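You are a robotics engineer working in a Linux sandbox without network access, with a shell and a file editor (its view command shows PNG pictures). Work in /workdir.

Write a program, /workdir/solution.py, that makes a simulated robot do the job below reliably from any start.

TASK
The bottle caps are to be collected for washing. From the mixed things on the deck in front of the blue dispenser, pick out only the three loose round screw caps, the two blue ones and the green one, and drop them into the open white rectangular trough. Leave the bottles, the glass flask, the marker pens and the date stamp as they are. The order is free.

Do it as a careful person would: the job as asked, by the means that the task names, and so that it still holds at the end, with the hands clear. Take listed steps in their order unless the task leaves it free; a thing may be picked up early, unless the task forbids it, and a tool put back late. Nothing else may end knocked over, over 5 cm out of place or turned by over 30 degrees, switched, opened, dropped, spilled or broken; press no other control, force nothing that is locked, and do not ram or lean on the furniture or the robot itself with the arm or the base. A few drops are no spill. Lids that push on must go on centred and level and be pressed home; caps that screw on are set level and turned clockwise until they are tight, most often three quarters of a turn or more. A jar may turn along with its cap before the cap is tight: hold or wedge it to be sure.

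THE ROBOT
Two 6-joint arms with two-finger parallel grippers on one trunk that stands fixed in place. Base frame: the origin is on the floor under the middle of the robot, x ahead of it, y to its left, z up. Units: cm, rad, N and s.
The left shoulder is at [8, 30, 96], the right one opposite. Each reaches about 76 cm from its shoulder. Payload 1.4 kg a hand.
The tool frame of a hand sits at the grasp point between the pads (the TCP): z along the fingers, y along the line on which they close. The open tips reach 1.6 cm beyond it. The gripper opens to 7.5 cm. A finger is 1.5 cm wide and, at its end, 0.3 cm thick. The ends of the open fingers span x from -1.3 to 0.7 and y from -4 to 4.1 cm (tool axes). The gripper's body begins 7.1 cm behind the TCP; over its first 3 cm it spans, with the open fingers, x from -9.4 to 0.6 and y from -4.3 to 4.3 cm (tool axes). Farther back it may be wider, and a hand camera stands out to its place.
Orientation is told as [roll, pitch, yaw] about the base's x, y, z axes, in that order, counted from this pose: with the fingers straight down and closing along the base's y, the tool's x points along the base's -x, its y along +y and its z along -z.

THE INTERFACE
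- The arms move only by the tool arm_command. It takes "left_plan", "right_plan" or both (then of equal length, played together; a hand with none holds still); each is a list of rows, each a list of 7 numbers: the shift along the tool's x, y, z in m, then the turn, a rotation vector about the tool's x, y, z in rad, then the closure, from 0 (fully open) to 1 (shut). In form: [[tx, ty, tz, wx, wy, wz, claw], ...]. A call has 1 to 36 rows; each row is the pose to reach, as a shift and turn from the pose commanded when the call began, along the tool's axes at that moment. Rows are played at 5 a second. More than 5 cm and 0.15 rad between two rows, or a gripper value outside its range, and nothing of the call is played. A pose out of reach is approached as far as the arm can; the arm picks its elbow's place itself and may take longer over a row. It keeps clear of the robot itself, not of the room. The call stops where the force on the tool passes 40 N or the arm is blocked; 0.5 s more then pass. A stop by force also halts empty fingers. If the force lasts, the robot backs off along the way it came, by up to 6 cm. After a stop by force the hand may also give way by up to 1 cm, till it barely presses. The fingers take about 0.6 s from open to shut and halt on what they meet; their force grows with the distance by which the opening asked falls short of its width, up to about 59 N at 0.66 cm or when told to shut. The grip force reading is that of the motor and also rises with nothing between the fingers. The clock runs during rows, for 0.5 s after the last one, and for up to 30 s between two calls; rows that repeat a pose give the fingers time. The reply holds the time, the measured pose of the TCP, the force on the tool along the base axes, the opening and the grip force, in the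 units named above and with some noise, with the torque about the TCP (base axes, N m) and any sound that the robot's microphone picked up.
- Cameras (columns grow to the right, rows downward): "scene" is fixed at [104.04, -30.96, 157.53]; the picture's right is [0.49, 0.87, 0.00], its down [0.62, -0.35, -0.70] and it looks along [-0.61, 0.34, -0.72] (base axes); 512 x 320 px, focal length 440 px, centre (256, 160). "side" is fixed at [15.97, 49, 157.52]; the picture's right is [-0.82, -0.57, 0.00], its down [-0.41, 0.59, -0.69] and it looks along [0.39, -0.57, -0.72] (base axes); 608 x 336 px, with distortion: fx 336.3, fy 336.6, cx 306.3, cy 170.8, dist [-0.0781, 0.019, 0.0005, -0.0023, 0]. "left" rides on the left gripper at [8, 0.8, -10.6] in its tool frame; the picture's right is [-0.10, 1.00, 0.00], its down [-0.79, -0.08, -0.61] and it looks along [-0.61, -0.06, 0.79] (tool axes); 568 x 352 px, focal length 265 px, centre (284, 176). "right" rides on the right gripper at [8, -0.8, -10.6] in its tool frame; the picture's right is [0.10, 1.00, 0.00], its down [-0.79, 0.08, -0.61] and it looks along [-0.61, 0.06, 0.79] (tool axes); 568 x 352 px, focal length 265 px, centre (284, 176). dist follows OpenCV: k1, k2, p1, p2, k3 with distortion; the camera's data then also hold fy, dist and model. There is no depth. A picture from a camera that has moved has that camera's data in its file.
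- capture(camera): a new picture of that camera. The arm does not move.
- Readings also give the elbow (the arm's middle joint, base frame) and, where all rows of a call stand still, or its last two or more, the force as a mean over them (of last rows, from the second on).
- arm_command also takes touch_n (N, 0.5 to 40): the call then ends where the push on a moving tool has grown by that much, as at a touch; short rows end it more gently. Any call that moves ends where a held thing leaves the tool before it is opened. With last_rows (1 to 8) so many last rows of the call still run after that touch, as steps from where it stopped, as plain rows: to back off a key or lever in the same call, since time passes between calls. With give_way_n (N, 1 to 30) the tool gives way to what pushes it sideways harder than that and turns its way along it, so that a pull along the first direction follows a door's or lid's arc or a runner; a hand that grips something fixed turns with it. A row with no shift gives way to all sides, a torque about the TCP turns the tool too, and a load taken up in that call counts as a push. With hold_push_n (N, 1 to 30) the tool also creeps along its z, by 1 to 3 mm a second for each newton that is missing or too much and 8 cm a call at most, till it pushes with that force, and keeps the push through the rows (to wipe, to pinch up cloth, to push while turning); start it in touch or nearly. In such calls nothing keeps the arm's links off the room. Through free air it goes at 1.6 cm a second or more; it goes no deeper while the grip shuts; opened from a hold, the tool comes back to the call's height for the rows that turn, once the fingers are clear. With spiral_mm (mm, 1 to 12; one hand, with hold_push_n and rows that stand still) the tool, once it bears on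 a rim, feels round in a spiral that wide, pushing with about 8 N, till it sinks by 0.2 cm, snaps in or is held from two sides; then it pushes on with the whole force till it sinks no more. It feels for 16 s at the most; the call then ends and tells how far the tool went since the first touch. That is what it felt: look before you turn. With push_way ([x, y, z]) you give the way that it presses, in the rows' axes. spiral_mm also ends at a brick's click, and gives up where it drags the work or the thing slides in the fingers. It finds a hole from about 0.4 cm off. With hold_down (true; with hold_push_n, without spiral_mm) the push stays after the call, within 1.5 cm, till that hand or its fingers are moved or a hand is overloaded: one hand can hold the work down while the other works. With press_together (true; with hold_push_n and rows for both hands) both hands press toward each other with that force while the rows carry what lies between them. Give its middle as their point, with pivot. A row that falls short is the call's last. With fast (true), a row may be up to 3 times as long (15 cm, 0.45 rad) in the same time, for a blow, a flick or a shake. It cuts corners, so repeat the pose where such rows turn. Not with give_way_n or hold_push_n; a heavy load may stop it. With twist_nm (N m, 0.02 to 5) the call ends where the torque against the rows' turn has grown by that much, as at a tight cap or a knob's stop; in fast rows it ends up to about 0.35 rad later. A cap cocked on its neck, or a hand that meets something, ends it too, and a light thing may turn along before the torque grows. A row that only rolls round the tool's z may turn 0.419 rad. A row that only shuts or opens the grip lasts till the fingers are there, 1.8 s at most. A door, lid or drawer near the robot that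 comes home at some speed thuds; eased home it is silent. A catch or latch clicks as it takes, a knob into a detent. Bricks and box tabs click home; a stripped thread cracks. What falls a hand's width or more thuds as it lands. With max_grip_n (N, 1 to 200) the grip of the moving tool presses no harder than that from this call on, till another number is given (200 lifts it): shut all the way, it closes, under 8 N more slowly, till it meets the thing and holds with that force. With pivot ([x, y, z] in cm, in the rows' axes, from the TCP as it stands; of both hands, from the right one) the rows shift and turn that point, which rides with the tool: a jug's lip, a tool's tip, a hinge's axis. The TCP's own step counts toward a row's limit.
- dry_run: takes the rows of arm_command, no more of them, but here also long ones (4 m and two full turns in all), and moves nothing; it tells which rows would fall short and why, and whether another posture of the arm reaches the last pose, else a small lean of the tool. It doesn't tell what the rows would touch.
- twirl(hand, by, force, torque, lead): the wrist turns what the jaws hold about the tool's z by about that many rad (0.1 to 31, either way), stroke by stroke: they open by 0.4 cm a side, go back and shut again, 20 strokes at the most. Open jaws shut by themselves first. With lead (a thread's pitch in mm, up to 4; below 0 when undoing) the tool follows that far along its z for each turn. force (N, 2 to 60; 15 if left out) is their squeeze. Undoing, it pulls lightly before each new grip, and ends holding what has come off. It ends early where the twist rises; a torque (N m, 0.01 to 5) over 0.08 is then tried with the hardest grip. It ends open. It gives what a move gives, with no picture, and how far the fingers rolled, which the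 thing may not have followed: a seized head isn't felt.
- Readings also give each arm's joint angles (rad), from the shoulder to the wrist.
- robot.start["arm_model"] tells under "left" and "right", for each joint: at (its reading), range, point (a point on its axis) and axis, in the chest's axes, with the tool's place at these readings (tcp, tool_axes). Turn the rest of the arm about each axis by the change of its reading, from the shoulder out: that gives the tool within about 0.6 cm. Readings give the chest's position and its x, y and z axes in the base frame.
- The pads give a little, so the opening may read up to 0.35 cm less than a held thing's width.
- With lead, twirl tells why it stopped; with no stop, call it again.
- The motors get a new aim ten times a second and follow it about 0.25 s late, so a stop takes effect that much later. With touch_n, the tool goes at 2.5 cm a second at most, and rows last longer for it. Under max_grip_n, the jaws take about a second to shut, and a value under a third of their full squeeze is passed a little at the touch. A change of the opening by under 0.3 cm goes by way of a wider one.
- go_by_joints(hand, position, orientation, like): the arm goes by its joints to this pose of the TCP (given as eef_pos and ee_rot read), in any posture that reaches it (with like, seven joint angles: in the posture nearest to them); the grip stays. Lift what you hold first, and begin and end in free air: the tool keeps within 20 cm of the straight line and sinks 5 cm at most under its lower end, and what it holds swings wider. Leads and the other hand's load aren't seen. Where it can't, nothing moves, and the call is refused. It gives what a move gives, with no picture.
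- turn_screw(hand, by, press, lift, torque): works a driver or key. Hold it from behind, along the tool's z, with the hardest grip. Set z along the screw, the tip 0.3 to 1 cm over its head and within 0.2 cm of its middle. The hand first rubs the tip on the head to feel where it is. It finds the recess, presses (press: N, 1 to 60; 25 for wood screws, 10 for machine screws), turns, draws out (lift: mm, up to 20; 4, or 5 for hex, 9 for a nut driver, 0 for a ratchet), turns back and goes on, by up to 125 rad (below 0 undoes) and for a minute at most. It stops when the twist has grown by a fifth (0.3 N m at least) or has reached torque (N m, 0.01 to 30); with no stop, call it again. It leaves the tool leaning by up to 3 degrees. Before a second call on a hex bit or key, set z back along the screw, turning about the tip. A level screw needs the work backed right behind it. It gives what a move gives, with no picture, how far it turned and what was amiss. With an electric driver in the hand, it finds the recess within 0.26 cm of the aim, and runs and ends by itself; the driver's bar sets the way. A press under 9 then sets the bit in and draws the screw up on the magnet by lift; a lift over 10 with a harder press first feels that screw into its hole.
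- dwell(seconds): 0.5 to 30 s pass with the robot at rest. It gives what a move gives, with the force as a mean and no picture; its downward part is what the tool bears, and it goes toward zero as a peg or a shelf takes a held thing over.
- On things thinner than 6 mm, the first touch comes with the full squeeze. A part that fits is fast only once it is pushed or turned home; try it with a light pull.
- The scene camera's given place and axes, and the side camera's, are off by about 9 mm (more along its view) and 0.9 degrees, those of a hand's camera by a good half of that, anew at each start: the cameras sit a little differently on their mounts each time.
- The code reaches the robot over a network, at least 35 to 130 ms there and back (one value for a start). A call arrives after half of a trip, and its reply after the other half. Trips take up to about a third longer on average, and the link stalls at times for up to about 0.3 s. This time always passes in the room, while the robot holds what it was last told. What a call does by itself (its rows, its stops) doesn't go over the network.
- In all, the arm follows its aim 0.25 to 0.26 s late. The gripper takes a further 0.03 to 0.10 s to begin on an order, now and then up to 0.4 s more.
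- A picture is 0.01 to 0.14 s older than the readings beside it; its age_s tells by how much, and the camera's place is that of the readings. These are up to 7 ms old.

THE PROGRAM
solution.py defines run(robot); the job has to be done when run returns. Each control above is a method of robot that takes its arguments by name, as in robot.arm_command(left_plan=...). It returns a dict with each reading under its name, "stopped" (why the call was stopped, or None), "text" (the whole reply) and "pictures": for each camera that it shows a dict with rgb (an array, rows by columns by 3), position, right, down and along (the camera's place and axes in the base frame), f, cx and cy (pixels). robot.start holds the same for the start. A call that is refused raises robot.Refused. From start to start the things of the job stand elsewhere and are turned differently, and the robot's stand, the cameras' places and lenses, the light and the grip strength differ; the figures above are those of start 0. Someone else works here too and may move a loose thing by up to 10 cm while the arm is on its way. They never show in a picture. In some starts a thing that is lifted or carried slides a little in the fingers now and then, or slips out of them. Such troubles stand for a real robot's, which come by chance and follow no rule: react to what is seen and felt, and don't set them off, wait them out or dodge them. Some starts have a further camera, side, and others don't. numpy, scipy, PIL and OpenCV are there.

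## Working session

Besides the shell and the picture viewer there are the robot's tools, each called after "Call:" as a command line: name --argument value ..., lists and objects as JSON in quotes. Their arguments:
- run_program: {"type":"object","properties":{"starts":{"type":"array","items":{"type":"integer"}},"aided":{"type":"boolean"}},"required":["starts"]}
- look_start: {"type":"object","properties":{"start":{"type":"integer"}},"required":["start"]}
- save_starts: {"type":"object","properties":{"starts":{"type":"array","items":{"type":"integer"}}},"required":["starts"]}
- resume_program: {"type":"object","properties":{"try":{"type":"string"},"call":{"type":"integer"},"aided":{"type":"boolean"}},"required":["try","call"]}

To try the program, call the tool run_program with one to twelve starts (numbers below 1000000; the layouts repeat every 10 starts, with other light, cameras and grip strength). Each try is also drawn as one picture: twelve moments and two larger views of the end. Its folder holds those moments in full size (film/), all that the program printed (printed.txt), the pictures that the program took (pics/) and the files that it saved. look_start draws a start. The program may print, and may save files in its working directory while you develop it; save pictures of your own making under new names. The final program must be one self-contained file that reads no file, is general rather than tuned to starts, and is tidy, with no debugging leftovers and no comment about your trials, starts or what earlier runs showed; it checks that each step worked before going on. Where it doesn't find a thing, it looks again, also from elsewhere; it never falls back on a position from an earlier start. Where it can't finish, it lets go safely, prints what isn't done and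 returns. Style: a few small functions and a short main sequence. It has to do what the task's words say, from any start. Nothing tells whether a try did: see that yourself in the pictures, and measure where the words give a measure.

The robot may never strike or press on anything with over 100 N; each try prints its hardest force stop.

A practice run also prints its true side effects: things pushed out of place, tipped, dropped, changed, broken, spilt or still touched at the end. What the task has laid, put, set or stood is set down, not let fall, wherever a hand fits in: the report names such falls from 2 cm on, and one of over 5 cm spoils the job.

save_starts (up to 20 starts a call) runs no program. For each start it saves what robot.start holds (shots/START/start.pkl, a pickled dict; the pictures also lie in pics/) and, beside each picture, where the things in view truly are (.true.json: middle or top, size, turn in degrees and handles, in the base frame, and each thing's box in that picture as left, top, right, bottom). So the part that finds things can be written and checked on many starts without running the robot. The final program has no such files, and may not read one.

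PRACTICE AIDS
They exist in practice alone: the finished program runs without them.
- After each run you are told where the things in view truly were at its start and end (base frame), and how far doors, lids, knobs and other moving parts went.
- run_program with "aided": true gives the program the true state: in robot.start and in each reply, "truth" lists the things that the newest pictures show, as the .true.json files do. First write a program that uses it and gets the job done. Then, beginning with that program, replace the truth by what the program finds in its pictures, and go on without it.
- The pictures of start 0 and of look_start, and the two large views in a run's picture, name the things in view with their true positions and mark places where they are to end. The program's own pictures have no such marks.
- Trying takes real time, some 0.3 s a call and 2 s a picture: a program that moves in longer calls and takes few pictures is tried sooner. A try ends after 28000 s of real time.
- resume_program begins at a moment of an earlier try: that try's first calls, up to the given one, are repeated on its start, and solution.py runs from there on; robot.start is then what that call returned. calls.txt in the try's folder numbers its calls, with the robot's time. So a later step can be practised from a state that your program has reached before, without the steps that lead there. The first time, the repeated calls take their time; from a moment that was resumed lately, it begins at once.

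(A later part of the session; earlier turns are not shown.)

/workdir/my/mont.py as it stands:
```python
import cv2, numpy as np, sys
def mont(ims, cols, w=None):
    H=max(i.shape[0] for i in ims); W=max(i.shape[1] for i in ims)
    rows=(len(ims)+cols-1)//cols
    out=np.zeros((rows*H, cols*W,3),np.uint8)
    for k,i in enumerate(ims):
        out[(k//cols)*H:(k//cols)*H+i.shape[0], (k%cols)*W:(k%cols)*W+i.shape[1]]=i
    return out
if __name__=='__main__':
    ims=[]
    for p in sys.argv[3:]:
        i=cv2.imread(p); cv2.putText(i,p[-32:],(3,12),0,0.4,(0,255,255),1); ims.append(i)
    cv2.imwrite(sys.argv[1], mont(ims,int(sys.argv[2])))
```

```bash
cd /workdir && cat my/build.sh && cat my/src/a_see.py my/src/b_scene.py
```

```text
#!/bin/bash
# usage: build.sh [dev [noside]]
cd /workdir/my/src
cat a_see.py b_scene.py c_arm.py d_plan.py e_job.py > ../final.py
if [ "$1" = dev ]; then (cat ../final.py; echo "NOSIDE=${2:-0}"; cat z_dev.py) > /workdir/solution.py; else cp ../final.py /workdir/solution.py; fi
wc -l ../final.py
"""Collects the three loose screw caps in the white trough. Lengths are in cm, angles in rad."""
from collections import namedtuple
from copy import copy
from itertools import product

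import cv2
import numpy as np
from scipy import ndimage
from scipy.optimize import least_squares
from scipy.spatial.transform import Rotation

Kind = namedtuple("Kind", "name colour radius height")
Cap = namedtuple("Cap", "kind centre shape")

KINDS = [Kind("wide blue cap", "blue", 2.3, 2.0), Kind("narrow blue cap", "blue", 2.1, 2.0),
         Kind("green cap", "green", 1.9, 1.7)]
DECK = 86.0
AREA_MIDDLE, AREA = np.array([69.0, -3.0, DECK]), np.array([23.0, 39.0])
TROUGH = np.array([12.7, 8.5, 4.0])
INNER = TROUGH[:2] / 2 - 0.25
CORNERS = np.array([[1, 1], [-1, 1], [-1, -1], [1, -1]]) * (TROUGH[:2] / 2 - 0.13)
RIM = DECK + TROUGH[2]
BOTTLE_RADIUS, BOTTLE_SHOULDER, BOTTLE_NECK, BOTTLE_HEIGHT = 4.0, 12.0, 2.1, 17.3
FIXED_CAMERAS = ("scene", "side")
UP = np.array([0.0, 0.0, 1.0])


class Setback(Exception):
    """A step did not work out; the job is looked at afresh."""


# ---------------------------------------------------------------- seeing

def unit(v):
    return v / np.linalg.norm(v, axis=-1, keepdims=True)


def spin(yaw):
    return np.array([[np.cos(yaw), -np.sin(yaw)], [np.sin(yaw), np.cos(yaw)]])


def at_level(xy, z):
    return np.concatenate([xy, np.full_like(xy[..., :1], z)], -1)


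def within(points, half):
    return np.all(np.abs(points[..., :2]) < half, -1)


def grid_of(*axes):
    return np.array(list(product(*axes)))


def sample(image, uv):
    """Bilinear values of an image at pixel places; NaN outside of it."""
    return ndimage.map_coordinates(image, [uv[..., 1], uv[..., 0]], order=1, cval=np.nan)


class View:
    """A picture, white-balanced, together with its camera."""

    def __init__(self, picture):
        self.origin = np.array(picture["position"], float)
        self.axes = np.array([picture[k] for k in ("right", "down", "along")], float)
        self.focal = np.array([picture["f"], picture.get("fy", picture["f"])])
        self.middle = np.array([picture["cx"], picture["cy"]]) - 0.5
        self.dist = np.array(picture.get("dist", np.zeros(5)), float)
        rgb = np.asarray(picture["rgb"], np.float32)
        light = rgb.sum(2)
        self.rgb = rgb / np.median(rgb[light >= np.percentile(light, 70)], axis=0)
        self.grey = self.rgb.mean(2)
        self.light = np.log(cv2.GaussianBlur(self.grey, (0, 0), 0.7) + 0.04)

    def project(self, points):
        local = (points - self.origin) @ self.axes.T
        x, y = np.moveaxis(local[..., :2] / np.maximum(local[..., 2:], 0.1), -1, 0)
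        k1, k2, p1, p2, k3 = self.dist
        r2 = x * x + y * y
        gain = 1 + np.polyval([k3, k2, k1, 0], np.minimum(r2, 2)) + 2 * (p1 * y + p2 * x)
        return np.stack([x * gain + p2 * r2, y * gain + p1 * r2], -1) * self.focal + self.middle

    def ray(self, uv):
        flat = ((np.array(uv) - self.middle) / self.focal).reshape(1, 1, 2)
        return unit(np.append(cv2.undistortPoints(flat, np.eye(3), self.dist), 1) @ self.axes)

    def at_height(self, points, z):
        """Where the lines of sight to the points pass through height z."""
        lines = points - self.origin
        return self.origin + lines * (z - self.origin[2]) / np.minimum(lines[..., 2:], -1e-3)

    def turned(self, pivot, turn):
        other, matrix = copy(self), Rotation.from_rotvec(turn).as_matrix()
        other.origin, other.axes = pivot + matrix @ (self.origin - pivot), self.axes @ matrix.T
        return other

    def colour(self, name):
        """How much of this colour each pixel holds, and where it clearly rules."""
        main = {"green": 1, "blue": 2}[name]
        rgb = cv2.GaussianBlur(self.rgb, (0, 0), 0.6)
        own, rest = rgb[..., main], np.delete(rgb, main, 2)
        tint = (own - rest.max(2)) / (own + rest.max(2) + 0.12)
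        return own - rest.mean(2), (tint > 0.085).astype(np.float32)


def rings(*profile):
    """Points of an upright round body, from its (radius, height) pairs."""
    turn = np.linspace(0, 2 * np.pi, 40, endpoint=False)
    return np.array([[r * np.cos(a), r * np.sin(a), z] for a in turn for r, z in profile])


def cap_shape(kind):
    return rings((kind.radius, -kind.height / 2), (kind.radius, kind.height / 2))


def outline(pixels, count=48):
    """Evenly spread points and outward normals round the hull of the pixels."""
    hull = cv2.convexHull(pixels.astype(np.float32))[:, 0].astype(float)
    hull = np.vstack([hull, hull[:1]])
    run = np.append(0, np.cumsum(np.linalg.norm(np.diff(hull, axis=0), axis=1)))
    at = np.linspace(0, run[-1], count, endpoint=False)
    points = np.stack([np.interp(at, run, hull[:, k]) for k in (0, 1)], 1)
    tangent = unit(np.roll(points, -1, 0) - np.roll(points, 1, 0))
    return points, tangent[:, ::-1] * [1, -1]


def colour_edges(view, amount, mask, points, normals, reach):
    """Where the colour ends along each normal, and which of these edges are clean."""
    steps = np.arange(-reach, reach + 0.1, 0.5)
    inside = sample(mask, points[:, None] + steps[:, None] * normals[:, None])
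    ends = (inside[:, :-1] >= 0.5) & (inside[:, 1:] < 0.5)
    nearest = np.argmin(np.where(ends, np.abs(steps[:-1]), np.inf), axis=1)
    rough = points + steps[nearest, None] * normals
    across = rough[:, None] + np.arange(-2, 3, 0.5)[:, None] * normals[:, None]
    profile = sample(amount, across)
    share = np.clip(profile / np.maximum(profile[:, :2].mean(1, keepdims=True), 0.02), 0, 1)
    edges = rough + (share.sum(1) * 0.5 - 2.25)[:, None] * normals
    beyond = np.nan_to_num(sample(view.grey, rough + 3 * normals))
    return edges, ends.any(1) & np.isfinite(edges[:, 0]) & (beyond > 0.42 * np.percentile(beyond, 80))


def fit_shape(view, amount, mask, shape, centre):
    """Moves a convex shape till it fits a patch of colour. Gives a quality, 0 to 1, and its centre."""
    for reach in (0.5, 0.3, 0.15, 0.15):
        points, normals = outline(view.project(centre + shape))
        size = np.ptp(points, axis=0).mean() / 2
        if not 4 < size < 200:
            return 0.0, centre
        edges, clean = colour_edges(view, amount, mask, points, normals, 2 + reach * size)
        if clean.sum() < 16:
            return 0.0, centre

        def misfit(c):
            support = (view.project(c + shape) @ normals[clean].T).max(0)
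            return (edges[clean] * normals[clean]).sum(1) - support

        slack = 0.6 + 0.025 * size
        fit = least_squares(misfit, centre, loss="cauchy", f_scale=slack * (1 + 4 * reach) / 2, max_nfev=12)
        centre = fit.x
    middle = points.mean(0)
    filled = np.nan_to_num(sample(mask, middle + np.multiply.outer([0.25, 0.5, 0.75], points - middle)))
    return (np.abs(fit.fun) < slack).sum() / len(points) * filled.mean(), centre


def find_shapes(view, colour, shape, least):
    """Centres of the things of this colour and shape on the deck, ranged by their size, best fit first."""
    amount, mask = view.colour(colour)
    depth = cv2.GaussianBlur(cv2.distanceTransform(mask.astype(np.uint8), cv2.DIST_L2, 5), (0, 0), 1.5)
    level, fits = DECK + shape[:, 2].max(), []
    height = abs(view.origin[2] - level)
    for v, u in np.argwhere((depth == ndimage.maximum_filter(depth, 9)) & (depth > 2)):
        ray = view.ray((u, v))
        width = np.ptp(view.project(view.origin + 50 * ray + shape), axis=0).min() / 2
        by_size = view.origin + ray * 50 * width / depth[v, u]
        if abs(by_size[2] - level) < 3 + 1.2 * height:
            guesses = [g for g in (by_size, view.at_height(by_size, level)) if within(g - AREA_MIDDLE, AREA + 10)]
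            fits += [fit_shape(view, amount, mask, shape, guess) for guess in guesses]
    found = []
    for quality, centre in sorted(fits, key=lambda fit: -fit[0]):
        line = unit(centre - view.origin)
        new = all(np.linalg.norm(np.cross(line, other - view.origin)) > 2 for other in found)
        if new and quality > least and abs(centre[2] - level) < 3 + 0.2 * height:
            found.append(centre)
    return found


def rim_scores(view, middle, yaw, span, step):
    """How well the trough's bright rim fits at each place of a square grid turned by yaw."""
    half = np.round((TROUGH[:2] - 0.4) / 2 / step).astype(int)
    axis = np.arange(-round(span / step) - half[0], round(span / step) + half[0] + 1) * step
    grid = middle + np.stack(np.meshgrid(axis, axis, indexing="ij"), -1) @ spin(yaw).T
    uv = view.project(at_level(grid, RIM)).astype(np.float32)
    top = np.log(cv2.remap(view.grey, uv, None, cv2.INTER_CUBIC).clip(0.25))
    gap, sides = round(0.5 / step), []
    for k in (0, 1):
        rises = [np.tanh((top - np.roll(top, s, k)) / 0.07) for s in (gap, -gap)]
        ridge = (rises[0] + rises[1] + np.minimum(*rises)) / 3
        line = ndimage.uniform_filter1d(ridge, 2 * (half[1 - k] - gap) + 1, axis=1 - k)
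        line = np.max([np.roll(line, s, k) - 1.2 * (s * step) ** 2 for s in range(-gap, gap + 1)], 0)
        sides += [np.roll(line, s, k) for s in (half[k], -half[k])]
    inner = (slice(half[0], -half[0]),) * 2
    return np.mean(np.maximum(sides, -0.1), 0)[inner], grid[inner]


def best_rim(view, middle, yaws, span, step):
    best = (-1.0, middle, 0.0)
    for yaw in yaws:
        scores, grid = rim_scores(view, middle, yaw, span, step)
        at = np.unravel_index(scores.argmax(), scores.shape)
        best = max(best, (scores[at], grid[at], yaw), key=lambda b: b[0])
    return best


def find_trough(view):
    """The best fit of the trough's rim in a picture: score, middle and yaw."""
    _, middle, yaw = best_rim(view, AREA_MIDDLE[:2], np.radians(np.arange(0, 180, 4)), 24, 0.25)
    return best_rim(view, middle, yaw + np.radians(np.arange(-4, 5)), 1, 0.125)


def ridge_map(view, ends):
    """How much each pixel looks like a bright line that runs as between these two pixels."""
    def shifted(image, by):
        return cv2.warpAffine(image, np.c_[np.eye(2), -by], image.shape[::-1], borderMode=cv2.BORDER_REPLICATE)

    along = unit(ends[1] - ends[0])
    smooth = sum(shifted(view.light, k * along) for k in range(-4, 5, 2)) / 5
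    flank = np.maximum(*[shifted(smooth, k * along[::-1] * [1, -1]) for k in (3, -3)])
    return np.tanh((smooth - flank) / 0.1).clip(0)


def refit_trough(view, rim, yaw, pivot):
    """Fits the rim, with all six freedoms, near where it is expected in a picture from the hand.

    Gives a score and the rim's middle, with the hand's own tilt about the pivot taken out.
    """
    corners = at_level(CORNERS @ spin(yaw).T, 0)
    sides = [np.array([corners[k - 1], corners[k]]) for k in range(4)]
    maps = [ridge_map(view, view.project(rim + side)) for side in sides]
    points = np.vstack([np.linspace(*side, 22)[1:-1] for side in sides])
    which, last = np.repeat(range(4), 20), np.array(view.grey.shape[::-1]) - 1
    chance, spread = np.random.default_rng(0), np.array([1.0, 1.0, 1.0, 0.06, 0.06, 0.06])
    poses = spread * chance.normal(size=(8000, 6))
    for blur in (4, 4, 3, 3, 2, 2, 1.5, 1.5, 1, 1, 0.5, 0.5):
        width = np.ones((2 * int(blur) + 1,) * 2)
        fields = np.array([cv2.GaussianBlur(cv2.dilate(m, width), (0, 0), blur) for m in maps])
        turns = Rotation.from_rotvec(-poses[:, 3:]).as_matrix()
        uv = np.rint(view.project(rim + poses[:, None, :3] + points @ turns)).astype(int)
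        u, v = np.clip(uv, 0, last).T
        fits = np.where((u == uv.T[0]) & (v == uv.T[1]), fields[which[:, None], v, u], 0.25).mean(0)
        best = np.argsort(0.004 * ((poses / spread) ** 2).sum(1) - fits)[:200]
        a, b, c = poses[best][chance.integers(200, size=(3, 2000))]
        poses = np.vstack([poses[best], a + (b - c) / 2 + 0.017 * blur * spread * chance.normal(size=a.shape)])
    shift, turn = np.split(poses[:5].mean(0), 2)
    return fits[best[0]], pivot + Rotation.from_rotvec(-turn).apply(rim + shift - pivot)


class Scene:
    """What the pictures show, in the frame of the first camera that sees the trough.

    shift leads from this frame to that of an arm's readings; it is measured at each cap.
    """

    FLOOR = grid_of(np.arange(-5.75, 6, 0.5), np.arange(-3.75, 4, 0.5))

    def __init__(self, earlier=None):
        self.shift = earlier.shift if earlier else np.zeros(3)
        self.bottle = earlier.bottle if earlier else None
        self.rim, self.yaw = None, 0.0
        self.offsets, self.areas, self.sightings = {}, {}, []
        self.filled = np.zeros(len(self.FLOOR), bool)

    def local(self, points):
        return (points[..., :2] - self.rim[:2]) @ spin(self.yaw)

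    def over(self, spots, z):
        return at_level(self.rim[:2] + spots @ spin(self.yaw).T, z)

    def add(self, camera, views):
        """Takes in whichever of a camera's views fits the trough best."""
        (score, middle, yaw), view = max(((find_trough(v), v) for v in views), key=lambda fit: fit[0][0])
        if self.rim is None and score > 0.5:
            self.rim, self.yaw = at_level(middle, RIM), yaw
        if self.rim is None:
            return
        offset = self.rim - at_level(middle, RIM)
        if score > 0.45 and np.linalg.norm(offset) < 7 and abs(np.sin(yaw - self.yaw)) < 0.2:
            self.offsets[camera] = offset
            view.origin = view.origin + offset
            self.note_contents(camera, view)
            self.note_bottle(view)
            self.sightings += self.new_caps(view)

    def note_contents(self, camera, view):
        floor = self.over(self.FLOOR, DECK + 1.4)
        in_sight = within(self.local(view.at_height(floor, RIM)), INNER)
        for colour in ("blue", "green"):
            filled = in_sight & (sample(view.colour(colour)[1], view.project(floor)) > 0.5)
            self.areas[camera, colour] = filled.sum() / 4
            self.filled |= filled

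    def note_bottle(self, view):
        half = BOTTLE_HEIGHT / 2
        shape = rings((BOTTLE_RADIUS, -half), (BOTTLE_RADIUS, BOTTLE_SHOULDER - half), (BOTTLE_NECK, half))
        for centre in find_shapes(view, "blue", shape, 0.5 if self.bottle is not None else 0.3)[:1]:
            self.bottle = view.at_height(centre, DECK + half)

    def new_caps(self, view):
        """Colour, centre and apparent radius of the caps outside the trough that weren't seen so far."""
        found = []
        for kind in KINDS[1:]:
            for seen in find_shapes(view, kind.colour, cap_shape(kind), 0.6):
                centre = view.at_height(seen, DECK + kind.height / 2)
                radius = kind.radius * np.linalg.norm(centre - view.origin) / np.linalg.norm(seen - view.origin)
                known = any(np.linalg.norm(centre - other) < 2 for _, other, _ in self.sightings)
                if not known and not within(self.local(centre), TROUGH[:2] / 2 + 1.1):
                    found.append((kind.colour, centre, radius))
        return found

    def caps(self, wanted):
        """The loose caps; two of one colour are told apart by their size."""
        caps = []
        for colour in ("blue", "green"):
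            kinds = [kind for kind in KINDS if kind.colour == colour]
            seen = [sighting for sighting in self.sightings if sighting[0] == colour][:len(kinds)]
            if len(seen) == 1:
                kinds.sort(key=lambda kind: (kind not in wanted, abs(kind.radius - 1.03 * seen[0][2])))
            seen.sort(key=lambda sighting: -sighting[2])
            caps += [Cap(kind, centre, cap_shape(kind)) for kind, (_, centre, _) in zip(kinds, seen)]
        return caps

    def gained(self, earlier, colour):
        """Whether the trough holds clearly more of this colour than it did."""
        keys = [key for key in self.areas if key in earlier.areas and key[1] == colour]
        return any(self.areas[key] - earlier.areas[key] > 3 for key in keys)

    def obstacles(self, apart_from):
        """Upright bodies that the hand must miss, as rows of: one end, other end, radius, top."""
        corners = self.over(CORNERS, RIM)[:, :2]
        rows = [[*corners[k - 1], *corners[k], 0.15, RIM] for k in range(4)]
        posts = [(centre, radius + 0.1, DECK + 2) for _, centre, radius in self.sightings if centre is not apart_from]
        if self.bottle is not None:
            posts += [(self.bottle, BOTTLE_RADIUS, DECK + BOTTLE_SHOULDER + 1),
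                      (self.bottle, BOTTLE_NECK + 0.4, DECK + BOTTLE_HEIGHT)]
        return np.array(rows + [[*centre[:2], *centre[:2], radius, top] for centre, radius, top in posts])

    def fresh_views(self, robot):
        for camera in set(FIXED_CAMERAS) & set(self.offsets):
            view = View(robot.capture(camera=camera)["pictures"][camera])
            view.origin = view.origin + self.offsets[camera]
            yield view

    def follow_trough(self, view):
        """Whether the trough has been moved; if so, takes over its new place."""
        score, middle, yaw = find_trough(view)
        turn = (yaw - self.yaw + np.pi / 2) % np.pi - np.pi / 2
        moved = score > 0.6 and (np.linalg.norm(middle - self.rim[:2]) > 1.2 or abs(turn) > 0.15)
        if moved:
            self.rim, self.yaw = at_level(middle, RIM), self.yaw + turn
        return moved
```

```bash
cd /workdir && cat my/src/c_arm.py my/src/d_plan.py
```

```text
# ---------------------------------------------------------------- moving

FINGERS_DOWN = np.diag([-1.0, 1.0, -1.0])
LEANS = np.radians(np.arange(0, 72, 0.5))
FULL_OPENING = 7.5
TCP, TIP = np.zeros(3), np.array([0.65, 0.0, 1.6])


def hand_axes(heading, lean):
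    angles = np.stack(np.broadcast_arrays(heading, -lean), -1)
    return Rotation.from_euler("ZY", angles).as_matrix() @ FINGERS_DOWN


def heading_of(angle):
    return at_level(np.stack([np.cos(angle), np.sin(angle)], -1), 0)


def find_tip(view, tip, root):
    """The line of sight to a dark fingertip near where it is expected, and its contrast."""
    uv, behind = view.project(np.array([tip, root]))
    along = unit(behind - uv)
    span = np.arange(-35, 35, 0.5)
    grid = uv + np.stack(np.meshgrid(span, span), -1)

    def probe(*offsets):
        return np.array([sample(view.light, grid + a * along + b * along[::-1] * [1, -1]) for a, b in offsets])

    inside = probe((2, 0), (5, 0), (10, 0), (16, 0), (24, 0))
    outside = probe((-2, 0), (-5, 0), (2, 6), (2, -6), (10, 11), (10, -11))
    contrast = np.nan_to_num(outside.min(0) - inside.max(0) + outside.mean(0) - inside.mean(0))
    at = np.unravel_index(contrast.argmax(), contrast.shape)
    return view.ray(grid[at]), contrast[at]


class Arm:
    """One arm. Its hand leans outward from straight down, and swings aside from the line to the shoulder."""

    def __init__(self, robot, side):
        self.robot, self.side, self.reading = robot, side, robot.start
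        model = robot.start["arm_model"][side]
        joints = np.array(model["point"]) + robot.start["chest position"]
        self.base, self.shoulder_z = joints[0, :2], joints[1, 2]
        self.shoulder_out = np.linalg.norm(joints[1, :2] - self.base)
        self.links = np.linalg.norm(joints[[3, 4]] - joints[[1, 3]], axis=1)
        self.wrist = np.array(model["tool_axes"]) @ (np.array(model["point"][4]) - model["tcp"])
        self.wrist_link = (joints[5] - joints[4]) @ model["tool_axes"][2]
        self.camera = self.axes.T @ (robot.start["pictures"][side]["position"] - self.place)
        self.aim, self.aim_axes, self.claw = self.place, self.axes, 0.0
        self.mount_errors = []

    @property
    def place(self):
        return np.array(self.reading[self.side + "_eef_pos"])

    @property
    def axes(self):
        return Rotation.from_euler("xyz", self.reading[self.side + "_ee_rot"]).as_matrix() @ FINGERS_DOWN

    @property
    def opening(self):
        return self.reading[self.side + "_grip_width"]

    def where(self, point):
        """The measured place of a point that rides with the tool."""
        return self.place + self.axes @ point

    def polar(self, point):
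        x, y = np.moveaxis(point[..., :2] - self.base, -1, 0)
        return np.hypot(x, y), np.arctan2(y, x)

    def from_polar(self, radius, bearing, z):
        return np.stack([self.base[0] + radius * np.cos(bearing), self.base[1] + radius * np.sin(bearing), z], -1)

    def before(self, goal, swing, back, up):
        """A point on the hand's way in to a goal."""
        return goal - back * heading_of(self.polar(goal)[1] + swing) + up * UP

    def posture(self):
        """Radius, bearing, height, swing and lean as last commanded."""
        radius, bearing = self.polar(self.aim)
        heading = np.arctan2(-self.aim_axes[0, 1], self.aim_axes[1, 1])
        return radius, bearing, self.aim[2], heading - bearing, np.arccos(min(-self.aim_axes[2, 2], 1))

    def least_lean(self, place, swing):
        """The least lean with which the arm brings the TCP to each place; NaN if none does."""
        radius, z, swing = (np.asarray(a)[..., None] for a in (self.polar(place)[0], place[..., 2], swing))
        sin, cos = np.sin(LEANS), np.cos(LEANS)
        behind, aside = -self.wrist[2] - self.wrist_link, -self.wrist[0]
        back, rise = behind * sin - aside * cos, behind * cos + aside * sin
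        ahead, across = radius - back * np.cos(swing), back * np.sin(swing)
        pitch = np.arctan2(-cos, sin * np.cos(swing + np.arctan2(across, ahead)))
        out = np.hypot(ahead, across) - self.shoulder_out - self.wrist_link * np.cos(pitch)
        up = z + rise - self.shoulder_z - self.wrist_link * np.sin(pitch)
        span, (upper, fore) = np.hypot(out, up), self.links
        bend = np.arccos(np.clip((span**2 + fore**2 - upper**2) / (2 * span * fore), -1, 1))
        fits = (span < upper + fore - 0.3) & (np.arctan2(up, out) - bend - pitch < 1.72)
        return np.where(fits.any(-1), LEANS[fits.argmax(-1)], np.nan)

    def pose(self, goal, point, swing, lean):
        """TCP place, axes and lean that bring a tool point to each goal, and whether the arm reaches it."""
        heading, needed = self.polar(goal)[1] + swing, lean
        for _ in range(3):
            used = np.maximum(lean, np.nan_to_num(needed, nan=LEANS[-1]))
            axes = hand_axes(heading, used)
            place = goal - axes @ point
            needed = self.least_lean(place, swing)
        return place, axes, used, np.isfinite(needed)

    def play(self, places, axes, **options):
        rows = [[*(self.aim_axes.T @ (p - self.aim) / 100),
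                 *Rotation.from_matrix(self.aim_axes.T @ a).as_rotvec(), self.claw] for p, a in zip(places, axes)]
        self.reading = self.robot.arm_command(**{self.side + "_plan": rows + 3 * rows[-1:]}, **options)
        self.aim, self.aim_axes = places[-1], axes[-1]
        if self.reading["stopped"] or "out of reach" in self.reading["text"]:
            self.aim, self.aim_axes = self.place, self.axes
            raise Setback(self.reading["stopped"] or "a pose was out of reach")

    def move(self, goal, point=TCP, swing=0.0, lean=0.3, step=2.0):
        """Sweeps a tool point round the shoulder to the goal, easing in and out."""
        goal, _, lean, reached = self.pose(goal, point, swing, lean)
        if not reached:
            raise Setback("a pose was out of reach")
        end = (*self.polar(goal), goal[2], swing, lean)
        radius, bearing, z, swings, leans = np.linspace(self.posture(), end, 300).T
        places = self.from_polar(radius, bearing, z)
        angles = np.stack([bearing + swings, np.fmax(leans, self.least_lean(places, swings))], 1)
        travel, turn = (np.linalg.norm(np.diff(a, axis=0), axis=1) for a in (places, angles))
        effort = np.cumsum(np.maximum(travel / step, turn / 0.06) + 1e-6)
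        time = np.linspace(0, 1, min(int(effort[-1]) + 3, 33))[1:]
        rows = 1 + np.searchsorted(effort, effort[-1] * time**2 * (3 - 2 * time))
        self.play(places[rows], hand_axes(*angles[rows].T))

    def steer(self, goal, point, swing, lean):
        """Moves slowly, aiming past the goal by as much as the soft joints lag now."""
        lag = self.aim + self.aim_axes @ point - self.where(point)
        self.move(goal + np.clip(lag, -1, 1), point, swing, lean, step=0.8)

    def settle(self, goal, point, swing, lean):
        for _ in range(3):
            self.steer(goal, point, swing, lean)
            if np.linalg.norm(goal - self.where(point)) < 0.35:
                return

    def grip(self, opening):
        self.claw = float(np.clip(1 - opening / FULL_OPENING, 0, 1))
        self.play([self.aim], [self.aim_axes], max_grip_n=25)

    def withdraw(self):
        """Rises clear of the low things, draws in and rests beside the deck."""
        radius, bearing, z, swing, lean = self.posture()
        height = max(z, DECK + 9)
        if height - z > 1:
            self.move(self.from_polar(radius - 0.5, bearing, height), swing=swing, lean=lean)
        if radius > 48:
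            self.move(self.aim - 12 * heading_of(bearing + swing), swing=swing, lean=min(lean, 0.8))
        self.move(self.from_polar(30, self.posture()[1], DECK + 9), lean=0.2)
        rest = self.from_polar(27, 0.0, DECK + 8)
        self.reading = self.robot.go_by_joints(hand=self.side, position=list(rest), orientation=[0, -0.15, 0])
        self.aim, self.aim_axes = rest, hand_axes(0.0, 0.15)

    def look(self, calibrate=False):
        """A picture from the hand, its camera's place corrected by where the fingertips have shown."""
        view = View(self.robot.capture(camera=self.side)["pictures"][self.side])
        if calibrate:
            self.note_fingertips(view)
        if self.mount_errors:
            view.origin += self.axes @ np.median(self.mount_errors, 0)
        return view

    def note_fingertips(self, view):
        sides = np.array([[0, 1, 0], [0, -1, 0]])
        tips = [self.where(TIP + side * (self.opening / 2 + 0.07)) for side in sides]
        roots = [self.where([0.3, 0, 0] + side * (self.opening / 2 + 0.35)) for side in sides]
        rays, contrasts = zip(*[find_tip(view, tip, root) for tip, root in zip(tips, roots)])
        across = [np.eye(3) - np.outer(ray, ray) for ray in rays]
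        misses = [a @ (tip - view.origin) for a, tip in zip(across, tips)]
        error, rest = np.linalg.lstsq(np.vstack(across), np.hstack(misses), rcond=None)[:2]
        if min(contrasts) > 0.9 and rest.sum() < 0.06 and np.linalg.norm(error) < 2.4:
            self.mount_errors.append(self.axes.T @ error)


# ---------------------------------------------------------------- planning

APPROACH = ((10, 7.5), (5, 4.5), (2, 2.3), (0, 0))
PLAY, TIP_HEIGHT = 1.8, 0.4
CARRY, ABOVE_RIM = RIM + 4.3, RIM + 3
RELAY_COST = 4.0


def hand_hull(arm, opening):
    """Points on the fingers, the gripper's body and the camera, in the tool's axes."""
    depths = [-1.6, 0, 2, 4.3, 5.7]
    points = []
    for depth in np.linspace(-1.6, 5.7, 14):
        edge = np.interp(depth, depths, [-0.4, -2, -4, -9.4, -9.4])
        thickness = np.interp(depth, depths, [0.3, 0.8, 1.5, 2.5, 2.5])
        across = np.outer([1, -1], [opening / 2, opening / 2 + thickness]).ravel()
        points.append(grid_of(np.linspace(0.65, edge, 3), across, [-depth]))
    points.append(grid_of([0.6, -4.4, -9.4], [-4.3, 0, 4.3], [-7.1, -10]))
    points.append(np.linspace([0.6, 0, -10], arm.camera, 6))
    points.append(arm.camera + 1.4 * unit(grid_of([-1, 1], [-1, 0, 1], [-1, 0, 1])))
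    return np.vstack(points)


def clearance(arm, scene, cap, opening, goals, point, swing, lean):
    """The gap round the hand with a tool point at each goal, and the lean that this takes."""
    place, axes, lean, reached = arm.pose(goals + scene.shift, point, swing, lean)
    hull = hand_hull(arm, opening)
    points = place[:, None] + hull @ axes.transpose(0, 2, 1) - scene.shift
    gap = points[:, hull[:, 2] < -5, 2].min(1) - DECK
    for row in scene.obstacles(cap.centre):
        line, offset = row[2:4] - row[:2], points[..., :2] - row[:2]
        nearest = np.clip(offset @ line / (line @ line + 1e-9), 0, 1)[..., None] * line
        beside, above = np.linalg.norm(offset - nearest, axis=-1) - row[4], points[..., 2] - row[5]
        distance = np.hypot(beside.clip(0), above.clip(0)) + np.maximum(beside, above).clip(None, 0)
        gap = np.minimum(gap, distance.min(1))
    return np.where(reached, gap, -10), lean


def tip_goal(cap, centre):
    return centre + (TIP_HEIGHT - cap.shape[:, 2].max()) * UP


def grasp_gaps(arm, scene, cap, centres, swing, lean):
    goals, opening = tip_goal(cap, centres), 2 * cap.kind.radius + PLAY
    gaps, leans = zip(*[clearance(arm, scene, cap, opening, arm.before(goals, swing, back, up), TIP, swing, lean)
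                        for back, up in APPROACH])
    return np.min(gaps, 0), leans[-1]


def plan_grasp(arm, scene, cap):
    """Cost, clearance, swing and lean of the best way in to a cap."""
    swings, leans = grid_of(np.linspace(-0.6, 0.6, 13), np.linspace(0.3, 0.8, 6)).T
    gaps, leans = grasp_gaps(arm, scene, cap, np.tile(cap.centre, (len(swings), 1)), swings, leans)
    costs = 3 * (1.2 - gaps).clip(0) + 2 * np.abs(swings) + 2 * np.abs(leans - 0.8)
    best = costs.argmin()
    return costs[best] + 0.01 * arm.polar(cap.centre)[0], gaps[best], swings[best], leans[best]


def plan_drop(arm, scene, cap, held=TIP, lean=0.8):
    """Cost and place of the best release: low, level, on bare floor, and leaving room for the others."""
    room = INNER - cap.kind.radius - 0.55
    options = grid_of(np.linspace(-1, 1, 11), np.linspace(-1, 1, 5), np.arange(DECK + 2, ABOVE_RIM, 0.5))
    spots, heights = options[:, :2] * room, options[:, 2]
    goals = scene.over(spots, 0) + heights[:, None] * UP
    gaps, leans = clearance(arm, scene, cap, 2 * cap.kind.radius + 1, goals, held, 0.0, lean)
    footprint = np.linalg.norm(spots[:, None] - Scene.FLOOR, axis=-1) < cap.kind.radius
    overlap = (footprint & scene.filled).sum(1) / footprint.sum(1)
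    costs = 0.8 * (heights - DECK) + 6 * (leans - lean) + 12 * overlap - np.abs(spots) @ [0.6, 0.3]
    costs[(gaps < 0.6) | ((overlap > 0.08) & (heights < RIM))] = np.inf
    return costs.min(), goals[costs.argmin()]


def plan_rest(arms, scene, cap):
    """A free place on the deck where both arms can get at a cap."""
    centres = at_level(grid_of(np.arange(57.0, 68), np.arange(-20.0, 21)), cap.centre[2])
    gaps = np.min([grasp_gaps(arm, scene, cap, centres, 0.0, 0.6)[0] for arm in arms], 0)
    reach = np.max([arm.polar(centres + scene.shift)[0] for arm in arms], 0)
    taken = [scene.rim] * 2 + [centre for _, centre, _ in scene.sightings if centre is not cap.centre]
    free = np.linalg.norm(centres[:, None, :2] - np.array(taken)[:, :2], axis=-1).min(1).clip(None, 6)
    free[within(scene.local(centres), TROUGH[:2] / 2 + 3)] = 0
    return centres[np.argmax(gaps.clip(None, 2) + free - 0.5 * np.abs(reach - 63))]


def choose(arms, scene, caps, failures):
    """The cap that is easiest to collect now, and the arm for it."""
    options = []
    for cap in caps:
        drops = [plan_drop(arm, scene, cap)[0] for arm in arms]
        for arm, drop in zip(arms, drops):
            cost = plan_grasp(arm, scene, cap)[0] + min(drop, min(drops) + RELAY_COST, 30)
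            options.append((cost + 2 * failures.count((cap.kind, arm)) - 4 * cap.kind.radius, cap, arm))
    return min(options, key=lambda option: option[0])[1:]
```

```bash
cd /workdir && cat my/src/e_job.py my/src/z_dev.py; cat my/show.py; ls runs | tail -20
```

```text
# ---------------------------------------------------------------- the job

def look_out(arm):
    """Views of the deck from the raised hand, for several guesses at the hand's true tilt."""
    arm.move(arm.from_polar(46, arm.polar(AREA_MIDDLE)[1], DECK + 20), lean=0.6)
    view = arm.look()
    views = [view.turned(arm.place, tilt * arm.axes[:, 1]) for tilt in np.radians([-4, -2, 0, 2, 4, 6, 8])]
    arm.withdraw()
    return views


def survey(robot, earlier):
    scene = Scene(earlier)
    for camera in FIXED_CAMERAS:
        if camera in robot.start["pictures"]:
            scene.add(camera, [View(robot.capture(camera=camera)["pictures"][camera])])
    return scene


def sight_cap(arm, cap, expected, tolerance):
    """The cap's centre as the hand's camera sees it; it has to be near where it is expected."""
    view = arm.look(calibrate=True)
    quality, centre = fit_shape(view, *view.colour(cap.kind.colour), cap.shape, expected)
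    found = [centre] if quality > 0.4 else []
    if quality < 0.7:
        found = find_shapes(view, cap.kind.colour, cap.shape, max(quality, 0.4)) + found
    for centre in found:
        if np.linalg.norm(centre - expected) < tolerance:
            return centre
    raise Setback(f"the {cap.kind.name} is not where it was")


def approach(robot, arm, scene, cap):
    """Brings the hand before a cap, measures the scene's shift and makes sure that nothing has moved."""
    _, _, swing, lean = plan_grasp(arm, scene, cap)
    hover = arm.before(tip_goal(cap, cap.centre) + scene.shift * [1, 1, 0], swing, *APPROACH[0])
    arm.grip(2 * cap.kind.radius + PLAY)
    arm.move(arm.from_polar(38, arm.polar(hover)[1], hover[2] + 2), lean=0.4)
    arm.move(hover, TIP, swing, min(lean, 0.8))
    centre = sight_cap(arm, cap, cap.centre + scene.shift, 6)
    if any(scene.follow_trough(view) or scene.new_caps(view) for view in scene.fresh_views(robot)):
        raise Setback("something has been moved")
    scene.shift = centre - cap.centre


def pick_up(arm, scene, cap):
    """Steers the fingers round a cap by sight, grips and lifts it. Gives its place in the tool, and the lean."""
    _, gap, swing, lean = plan_grasp(arm, scene, cap)
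    if gap < -0.7:
        raise Setback(f"the {arm.side} hand can't get at the {cap.kind.name}")
    centre = cap.centre + scene.shift
    for back, up in APPROACH[1:] + APPROACH[-1:] * 5:
        arm.steer(arm.before(tip_goal(cap, centre), swing, back, up), TIP, swing, lean)
        centre = sight_cap(arm, cap, centre, 2)
        miss = tip_goal(cap, centre) - arm.where(TIP)
        miss = np.abs([*(miss[:2] @ spin(arm.polar(centre)[1] + swing)), miss[2]]) / [0.3, 0.5, 0.25]
        if miss.max() < 1:
            break
    if miss.max() > 2:
        raise Setback(f"the fingers did not come round the {cap.kind.name}")
    scene.shift = centre - cap.centre
    held, lean = arm.axes.T @ (centre - arm.place) * [1, 0, 1], arm.posture()[4]
    arm.grip(0)
    if arm.opening < 2 * cap.kind.radius - 0.3:
        arm.grip(2 * cap.kind.radius + PLAY)
        raise Setback(f"the {cap.kind.name} was not gripped across its middle")
    for back, up in ((0.5, 2.5), (5, CARRY - cap.centre[2])):
        arm.move(arm.before(centre, swing, back, up), held, swing, lean, step=1.2)
    return held, lean


def sight_trough(robot, arm, scene, held, lean):
    """Carries the cap up to the trough and measures the scene's shift there."""
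    for _ in range(3):
        rims = [scene.rim + scene.shift]
        for back in (9, 5):
            arm.move(arm.before(rims[0], 0.0, back, CARRY - RIM), held, lean=min(lean, 0.8), step=1.5)
            score, rim = refit_trough(arm.look(), rims[0], scene.yaw, arm.where(held))
            rims.append(rim if score > 0.35 else rims[0])
        if not any(scene.follow_trough(view) for view in scene.fresh_views(robot)):
            scene.shift = np.median(rims, 0) - scene.rim
            return
    raise Setback("the trough keeps moving")


def put_down(arm, scene, cap, goal, held, lean):
    """Lowers the held cap from above to the goal and lets go of it."""
    goal = goal + scene.shift
    arm.move(at_level(goal[:2], ABOVE_RIM + scene.shift[2] + 0.5), held, lean=lean, step=1.2)
    arm.settle(at_level(goal[:2], ABOVE_RIM + scene.shift[2]), held, 0.0, lean)
    arm.settle(goal, held, 0.0, lean)
    arm.grip(2 * cap.kind.radius + 0.9)


def collect(robot, arms, arm, scene, cap):
    """Takes a cap to the trough, or else to a place on the deck that both arms reach."""
    approach(robot, arm, scene, cap)
    held, lean = pick_up(arm, scene, cap)
    costs = {other: plan_drop(other, scene, cap, held, lean)[0] for other in arms}
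    try:
        if costs[arm] < min(costs.values()) + RELAY_COST:
            sight_trough(robot, arm, scene, held, lean)
            cost, goal = plan_drop(arm, scene, cap, held, lean)
            if np.isfinite(cost):
                return put_down(arm, scene, cap, goal, held, lean)
    except Setback:
        if arm.opening < 1:
            raise
    put_down(arm, scene, cap, plan_rest(arms, scene, cap) + 0.2 * UP, held, lean)


def run(robot):
    arms = [Arm(robot, side) for side in ("left", "right")]
    for arm in arms:
        arm.withdraw()
    wanted, failures = list(KINDS), []
    scene = survey(robot, None)
    for _ in range(12):
        for arm in arms:
            if scene.rim is None or scene.bottle is None or len(scene.sightings) < len(wanted):
                scene.add(arm.side, look_out(arm))
        caps = scene.caps(wanted)
        wanted += [cap.kind for cap in caps if cap.kind not in wanted]
        if not caps:
            break
        cap, arm = choose(arms, scene, caps, failures)
        try:
            collect(robot, arms, arm, scene, cap)
        except Setback as setback:
            print(f"Trying again: {setback}")
            failures.append((cap.kind, arm))
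        arm.withdraw()
        scene, earlier = survey(robot, scene), scene
        if scene.gained(earlier, cap.kind.colour):
            wanted.remove(cap.kind)
    if wanted:
        print("Not done. Not in the trough:", ", ".join(kind.name for kind in wanted))
    else:
        print("All three caps lie in the trough.")


# ================= development harness =================
import pickle, functools, traceback, time as _time
_OUT=open('dev.txt','w'); LOG=[]; T={}; NOW=[0]
def say(*a): print('%6.1f'%NOW[0],*a,file=_OUT,flush=True)
def _fmt(r):
    if isinstance(r,Cap): return f'{r.kind.name}@{r.centre}'
    if isinstance(r,Arm): return r.side
    if isinstance(r,(tuple,list)): return '('+', '.join(map(_fmt,r))+')'
    if isinstance(r,(float,np.floating)): return '%.2f'%r
    return str(r)
SHORT={'wide blue screw cap':'W','narrow blue screw cap':'N','sterile water bottle cap':'G'}
NAME={'wide blue cap':'wide blue screw cap','narrow blue cap':'narrow blue screw cap','green cap':'sterile water bottle cap'}
def local(n):
    t=T['white reagent trough']; c=np.array(T[n]['centre'])
    return np.append((c[:2]-t['centre'][:2])@spin(np.radians(t['yaw'])),c[2])
class Spy:
    def __init__(s,robot): s.r=robot; s.start=robot.start; s.Refused=robot.Refused; s.note(robot.start)
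    def note(s,r):
        NOW[0]=r.get('t',NOW[0])
        for t in r.get('truth',[]):
            o=T.get(t['name'])
            if o and t['name']!=HELD[0] and 'centre' in t and (np.linalg.norm(np.subtract(t['centre'],o['centre']))>0.35): say('      MOVED',t['name'],o['centre'],t['centre'],o.get('yaw'),t.get('yaw'),t.get('tilt'))
            T[t['name']]=t
    def __getattr__(s,n):
        def f(**k):
            if n=='capture' and NOSIDE and k['camera']=='side': raise s.Refused('no side')
            r=getattr(s.r,n)(**k); s.note(r)
            if n=='capture': LOG.append(dict(tag=TAG[0],t=NOW[0],cam=k['camera'],pic=r['pictures'][k['camera']],truth=dict(T),fresh=[t['name'] for t in r.get('truth',[])]))
            elif r.get('stopped'): say('      STOPPED',r['stopped'])
            if n!='capture' and any(w in r['text'] for w in('thud','sound','heard')): say('      SOUND',[l for l in r['text'].split('\n') if any(w in l for w in('thud','sound','heard'))])
            return r
        return f
TAG=['']; HELD=[None]; DEPTH=[0]
def trace(name,after=None,show=True):
    f=globals()[name]
    def g(*a,**k):
        old=TAG[0]; TAG[0]=name; t0=_time.process_time()
        try: r=f(*a,**k)
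        except Setback as e: say(name,'SETBACK',e); raise
        finally: TAG[0]=old
        extra=after(r,*a,**k) if after else ''
        if show and extra is not None: say(name,_fmt(r) if show is True else '',extra)
        return r
    globals()[name]=g
def _sight(r,arm,cap,*a):
    LOG[-1].update(place=arm.place,axes=arm.axes,opening=arm.opening,side=arm.side)
    cam=np.array(LOG[-1]['pic']['position'])-arm.where(arm.camera)
    return f"err {r-T[NAME[cap.kind.name]]['centre'] if T else ''} tipmiss {tip_goal(cap,r)-arm.where(TIP)} lean {np.degrees(arm.posture()[4]):.0f} swing {np.degrees(arm.posture()[3]):.0f} mount {np.median(arm.mount_errors,0) if arm.mount_errors else None} n{len(arm.mount_errors)} drift {np.linalg.norm(cam):.2f}"
trace('sight_cap',_sight,show=1)
trace('choose',lambda r,arms,scene,caps,f:f"| caps {_fmt(caps)} grasp {_fmt(plan_grasp(r[1],scene,r[0]))} drops {_fmt([plan_drop(a,scene,r[0])[0] for a in arms])}")
def _pick(r,arm,scene,cap): HELD[0]=NAME[cap.kind.name]; return f'w {arm.opening} shift {scene.shift}'
trace('pick_up',_pick)
def _refit(r,view,rim,yaw,pivot):
    if not T: return f'{r[0]:.2f} {r[1]-rim}'
    true=pivot-T[HELD[0]]['centre']+T['white reagent trough']['centre']+2*UP
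    return f'{r[0]:.2f} prior err {rim-true} fit err {r[1]-true} tilt {T[HELD[0]]["tilt"]}'
trace('refit_trough',_refit,show=1)
trace('plan_rest'); trace('look_out',show=1); trace('approach',show=False); trace('sight_trough',show=False)
def _survey(r,robot,e):
    HELD[0]=None
    return f"offs {r.offsets} areas {list(r.areas.values())} bottle {r.bottle} sight {[(c,p[:2],round(float(q),2)) for c,p,q in r.sightings]}"+(f"\n         TRUE trough {T['white reagent trough']['centre']} {T['white reagent trough']['yaw']} "+' '.join(f"{s}{local(n)}/{T[n]['tilt']}" for n,s in SHORT.items()) if T else '')
trace('survey',_survey,show=1)
_put=put_down
def put_down(arm,scene,cap,goal,held,lean):
    g=arm.grip
    def grip(o):
        if T:
            TAG[0]='release'; arm.look(); say('release',f'goal {scene.local(goal)} {goal[2]:.1f} r {arm.polar(goal+scene.shift)[0]:.1f} miss {arm.where(held)-goal-scene.shift} lean {np.degrees(arm.posture()[4]):.0f} true local {local(HELD[0])} tilt {T[HELD[0]]["tilt"]} err {np.array(T[HELD[0]]["centre"])-T["white reagent trough"]["centre"]-(goal-scene.rim+2*UP)} w {arm.opening}')
        g(o)
    arm.grip=grip
    try: _put(arm,scene,cap,goal,held,lean)
    except Setback as e: say('put_down SETBACK',e); raise
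    finally: del arm.grip
_run=run
def run(robot):
    np.set_printoptions(precision=2,suppress=True,linewidth=250)
    if NOSIDE: robot.start['pictures'].pop('side',None)
    try: _run(Spy(robot))
    except BaseException: say(traceback.format_exc()); raise
    finally:
        if T:
            ok=all(within(local(n),INNER) and T[n]['centre'][2]<RIM for n in SHORT)
            print('RESULT','ok' if ok else 'FAIL',' '.join(f"{s}{local(n)}/{T[n]['tilt']}" for n,s in SHORT.items()))
        pickle.dump(LOG,open('log.pkl','wb'))
import sys,pickle,cv2,numpy as np
from mont import mont
L=pickle.load(open(sys.argv[1]+'/log.pkl','rb'))
if len(sys.argv)==2:
    print([(i,l['tag'],l['cam'][0:2]) for i,l in enumerate(L)]); sys.exit()
ims=[]
for k in map(int,sys.argv[2:]):
    l=L[k]; im=l['pic']['rgb'][...,::-1].copy()
    cv2.putText(im,f"{k} {l['tag']} {l['cam']}",(3,14),0,0.5,(0,255,255),1); ims.append(im)
cv2.imwrite('my/a.png',mont(ims,3))
007_start0
007_start3
008_start0
008_start3
009_start3
010_start1
010_start2
010_start4
010_start5
010_start6
010_start7
010_start8
010_start9
011_start5
012_start16
012_start27
012_start3
012_start30
012_start4
012_start5
```

```bash
cd /workdir && my/build.sh dev
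```

```text
774 ../final.py
```

Call:
run_program --starts '[0,3]' --aided true

```text
start 0: the program ran to its end; ended at 182 s after 113 calls; force stops 0; side effects: none; picture: runs/013_start0/film.png
truly, at the start (base frame, cm): wide blue screw cap middle [63.0, 11.0, 87.0], turned 0.0 degrees; white reagent trough middle [66.7, -4.6, 88.0], turned -101.0 degrees; narrow blue screw cap middle [57.0, 1.0, 87.0], turned 0.0 degrees; sterile water bottle cap middle [68.0, -18.0, 86.8], turned 0.0 degrees; blue marker pen middle [57.0, -34.8, 86.9], turned 10.0 degrees; blue marker cap middle [57.9, -39.9, 86.9], turned 10.0 degrees; blue bottle middle [67.0, 25.4, 94.6], turned -99.0 degrees; black marker cap middle [75.2, -16.6, 86.9], turned 20.0 degrees; black marker pen middle [77.0, -21.5, 86.9], turned 20.0 degrees; tall glass flask middle [82.8, 27.7, 98.5], turned 0.0 degrees
truly, at the end (base frame, cm): wide blue screw cap middle [66.0, -0.8, 90.1], turned -17.0 degrees; white reagent trough middle [66.9, -4.7, 88.0], turned -101.0 degrees; narrow blue screw cap middle [67.2, -4.2, 87.4], turned -7.0 degrees; sterile water bottle cap middle [64.3, -7.8, 87.2], turned 10.0 degrees; blue marker pen middle [57.0, -34.8, 86.9], turned 10.0 degrees; blue marker cap middle [57.9, -39.9, 86.9], turned 10.0 degrees; blue bottle middle [67.0, 25.4, 94.6], turned -99.0 degrees; black marker cap middle [75.2, -16.6, 86.9], turned 20.0 degrees
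truly, parts that move: dispenser plate carrier slides from 0 (shut) to 148 (open) mm: 0 at the start, 0 to 0 on the way, 0 at the end; blue pump cover turns from 0 (shut) to 95 (open) degrees: -0 at the start, -0 to -0 on the way, -0 at the end
All three caps lie in the trough.
RESULT FAIL W[-3.66 -1.63 90.1 ]/41 N[-0.55  0.2  87.4 ]/0 G[ 3.54 -1.96 87.2 ]/0

start 3: the program ran to its end; ended at 182 s after 112 calls; force stops 0; side effects: none; picture: runs/013_start3/film.png
truly, at the start (base frame, cm): wide blue screw cap middle [68.0, 16.0, 87.0], turned 0.0 degrees; white reagent trough middle [73.2, 0.6, 88.0], turned -156.0 degrees; narrow blue screw cap middle [62.0, 6.0, 87.0], turned 0.0 degrees; sterile water bottle cap middle [73.0, -13.0, 86.8], turned 0.0 degrees; blue marker pen middle [62.0, -29.8, 86.9], turned 10.0 degrees; blue marker cap middle [62.9, -34.9, 86.9], turned 10.0 degrees; blue bottle middle [71.1, 24.4, 94.6], turned 176.0 degrees; black marker pen middle [82.0, -16.5, 86.9], turned 20.0 degrees; black marker cap middle [80.2, -11.6, 86.9], turned 20.0 degrees
truly, at the end (base frame, cm): wide blue screw cap middle [75.3, 0.8, 87.4], turned -1.0 degrees; white reagent trough middle [73.2, 0.6, 88.0], turned -156.0 degrees; narrow blue screw cap middle [71.7, -1.7, 87.4], turned -18.0 degrees; sterile water bottle cap middle [68.2, 1.7, 88.3], turned 24.0 degrees; blue marker pen middle [62.0, -29.8, 86.9], turned 10.0 degrees; blue marker cap middle [62.9, -34.9, 86.9], turned 10.0 degrees; blue bottle middle [72.0, 25.0, 94.6], turned -175.0 degrees
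truly, parts that move: dispenser plate carrier slides from 0 (shut) to 148 (open) mm: 0 at the start, 0 to 0 on the way, 0 at the end; blue pump cover turns from 0 (shut) to 95 (open) degrees: -0 at the start, -0 to -0 on the way, -0 at the end
All three caps lie in the trough.
RESULT ok W[-2.    0.67 87.4 ]/0 N[ 2.31  1.49 87.4 ]/0 G[ 4.12 -3.04 88.3 ]/90
```

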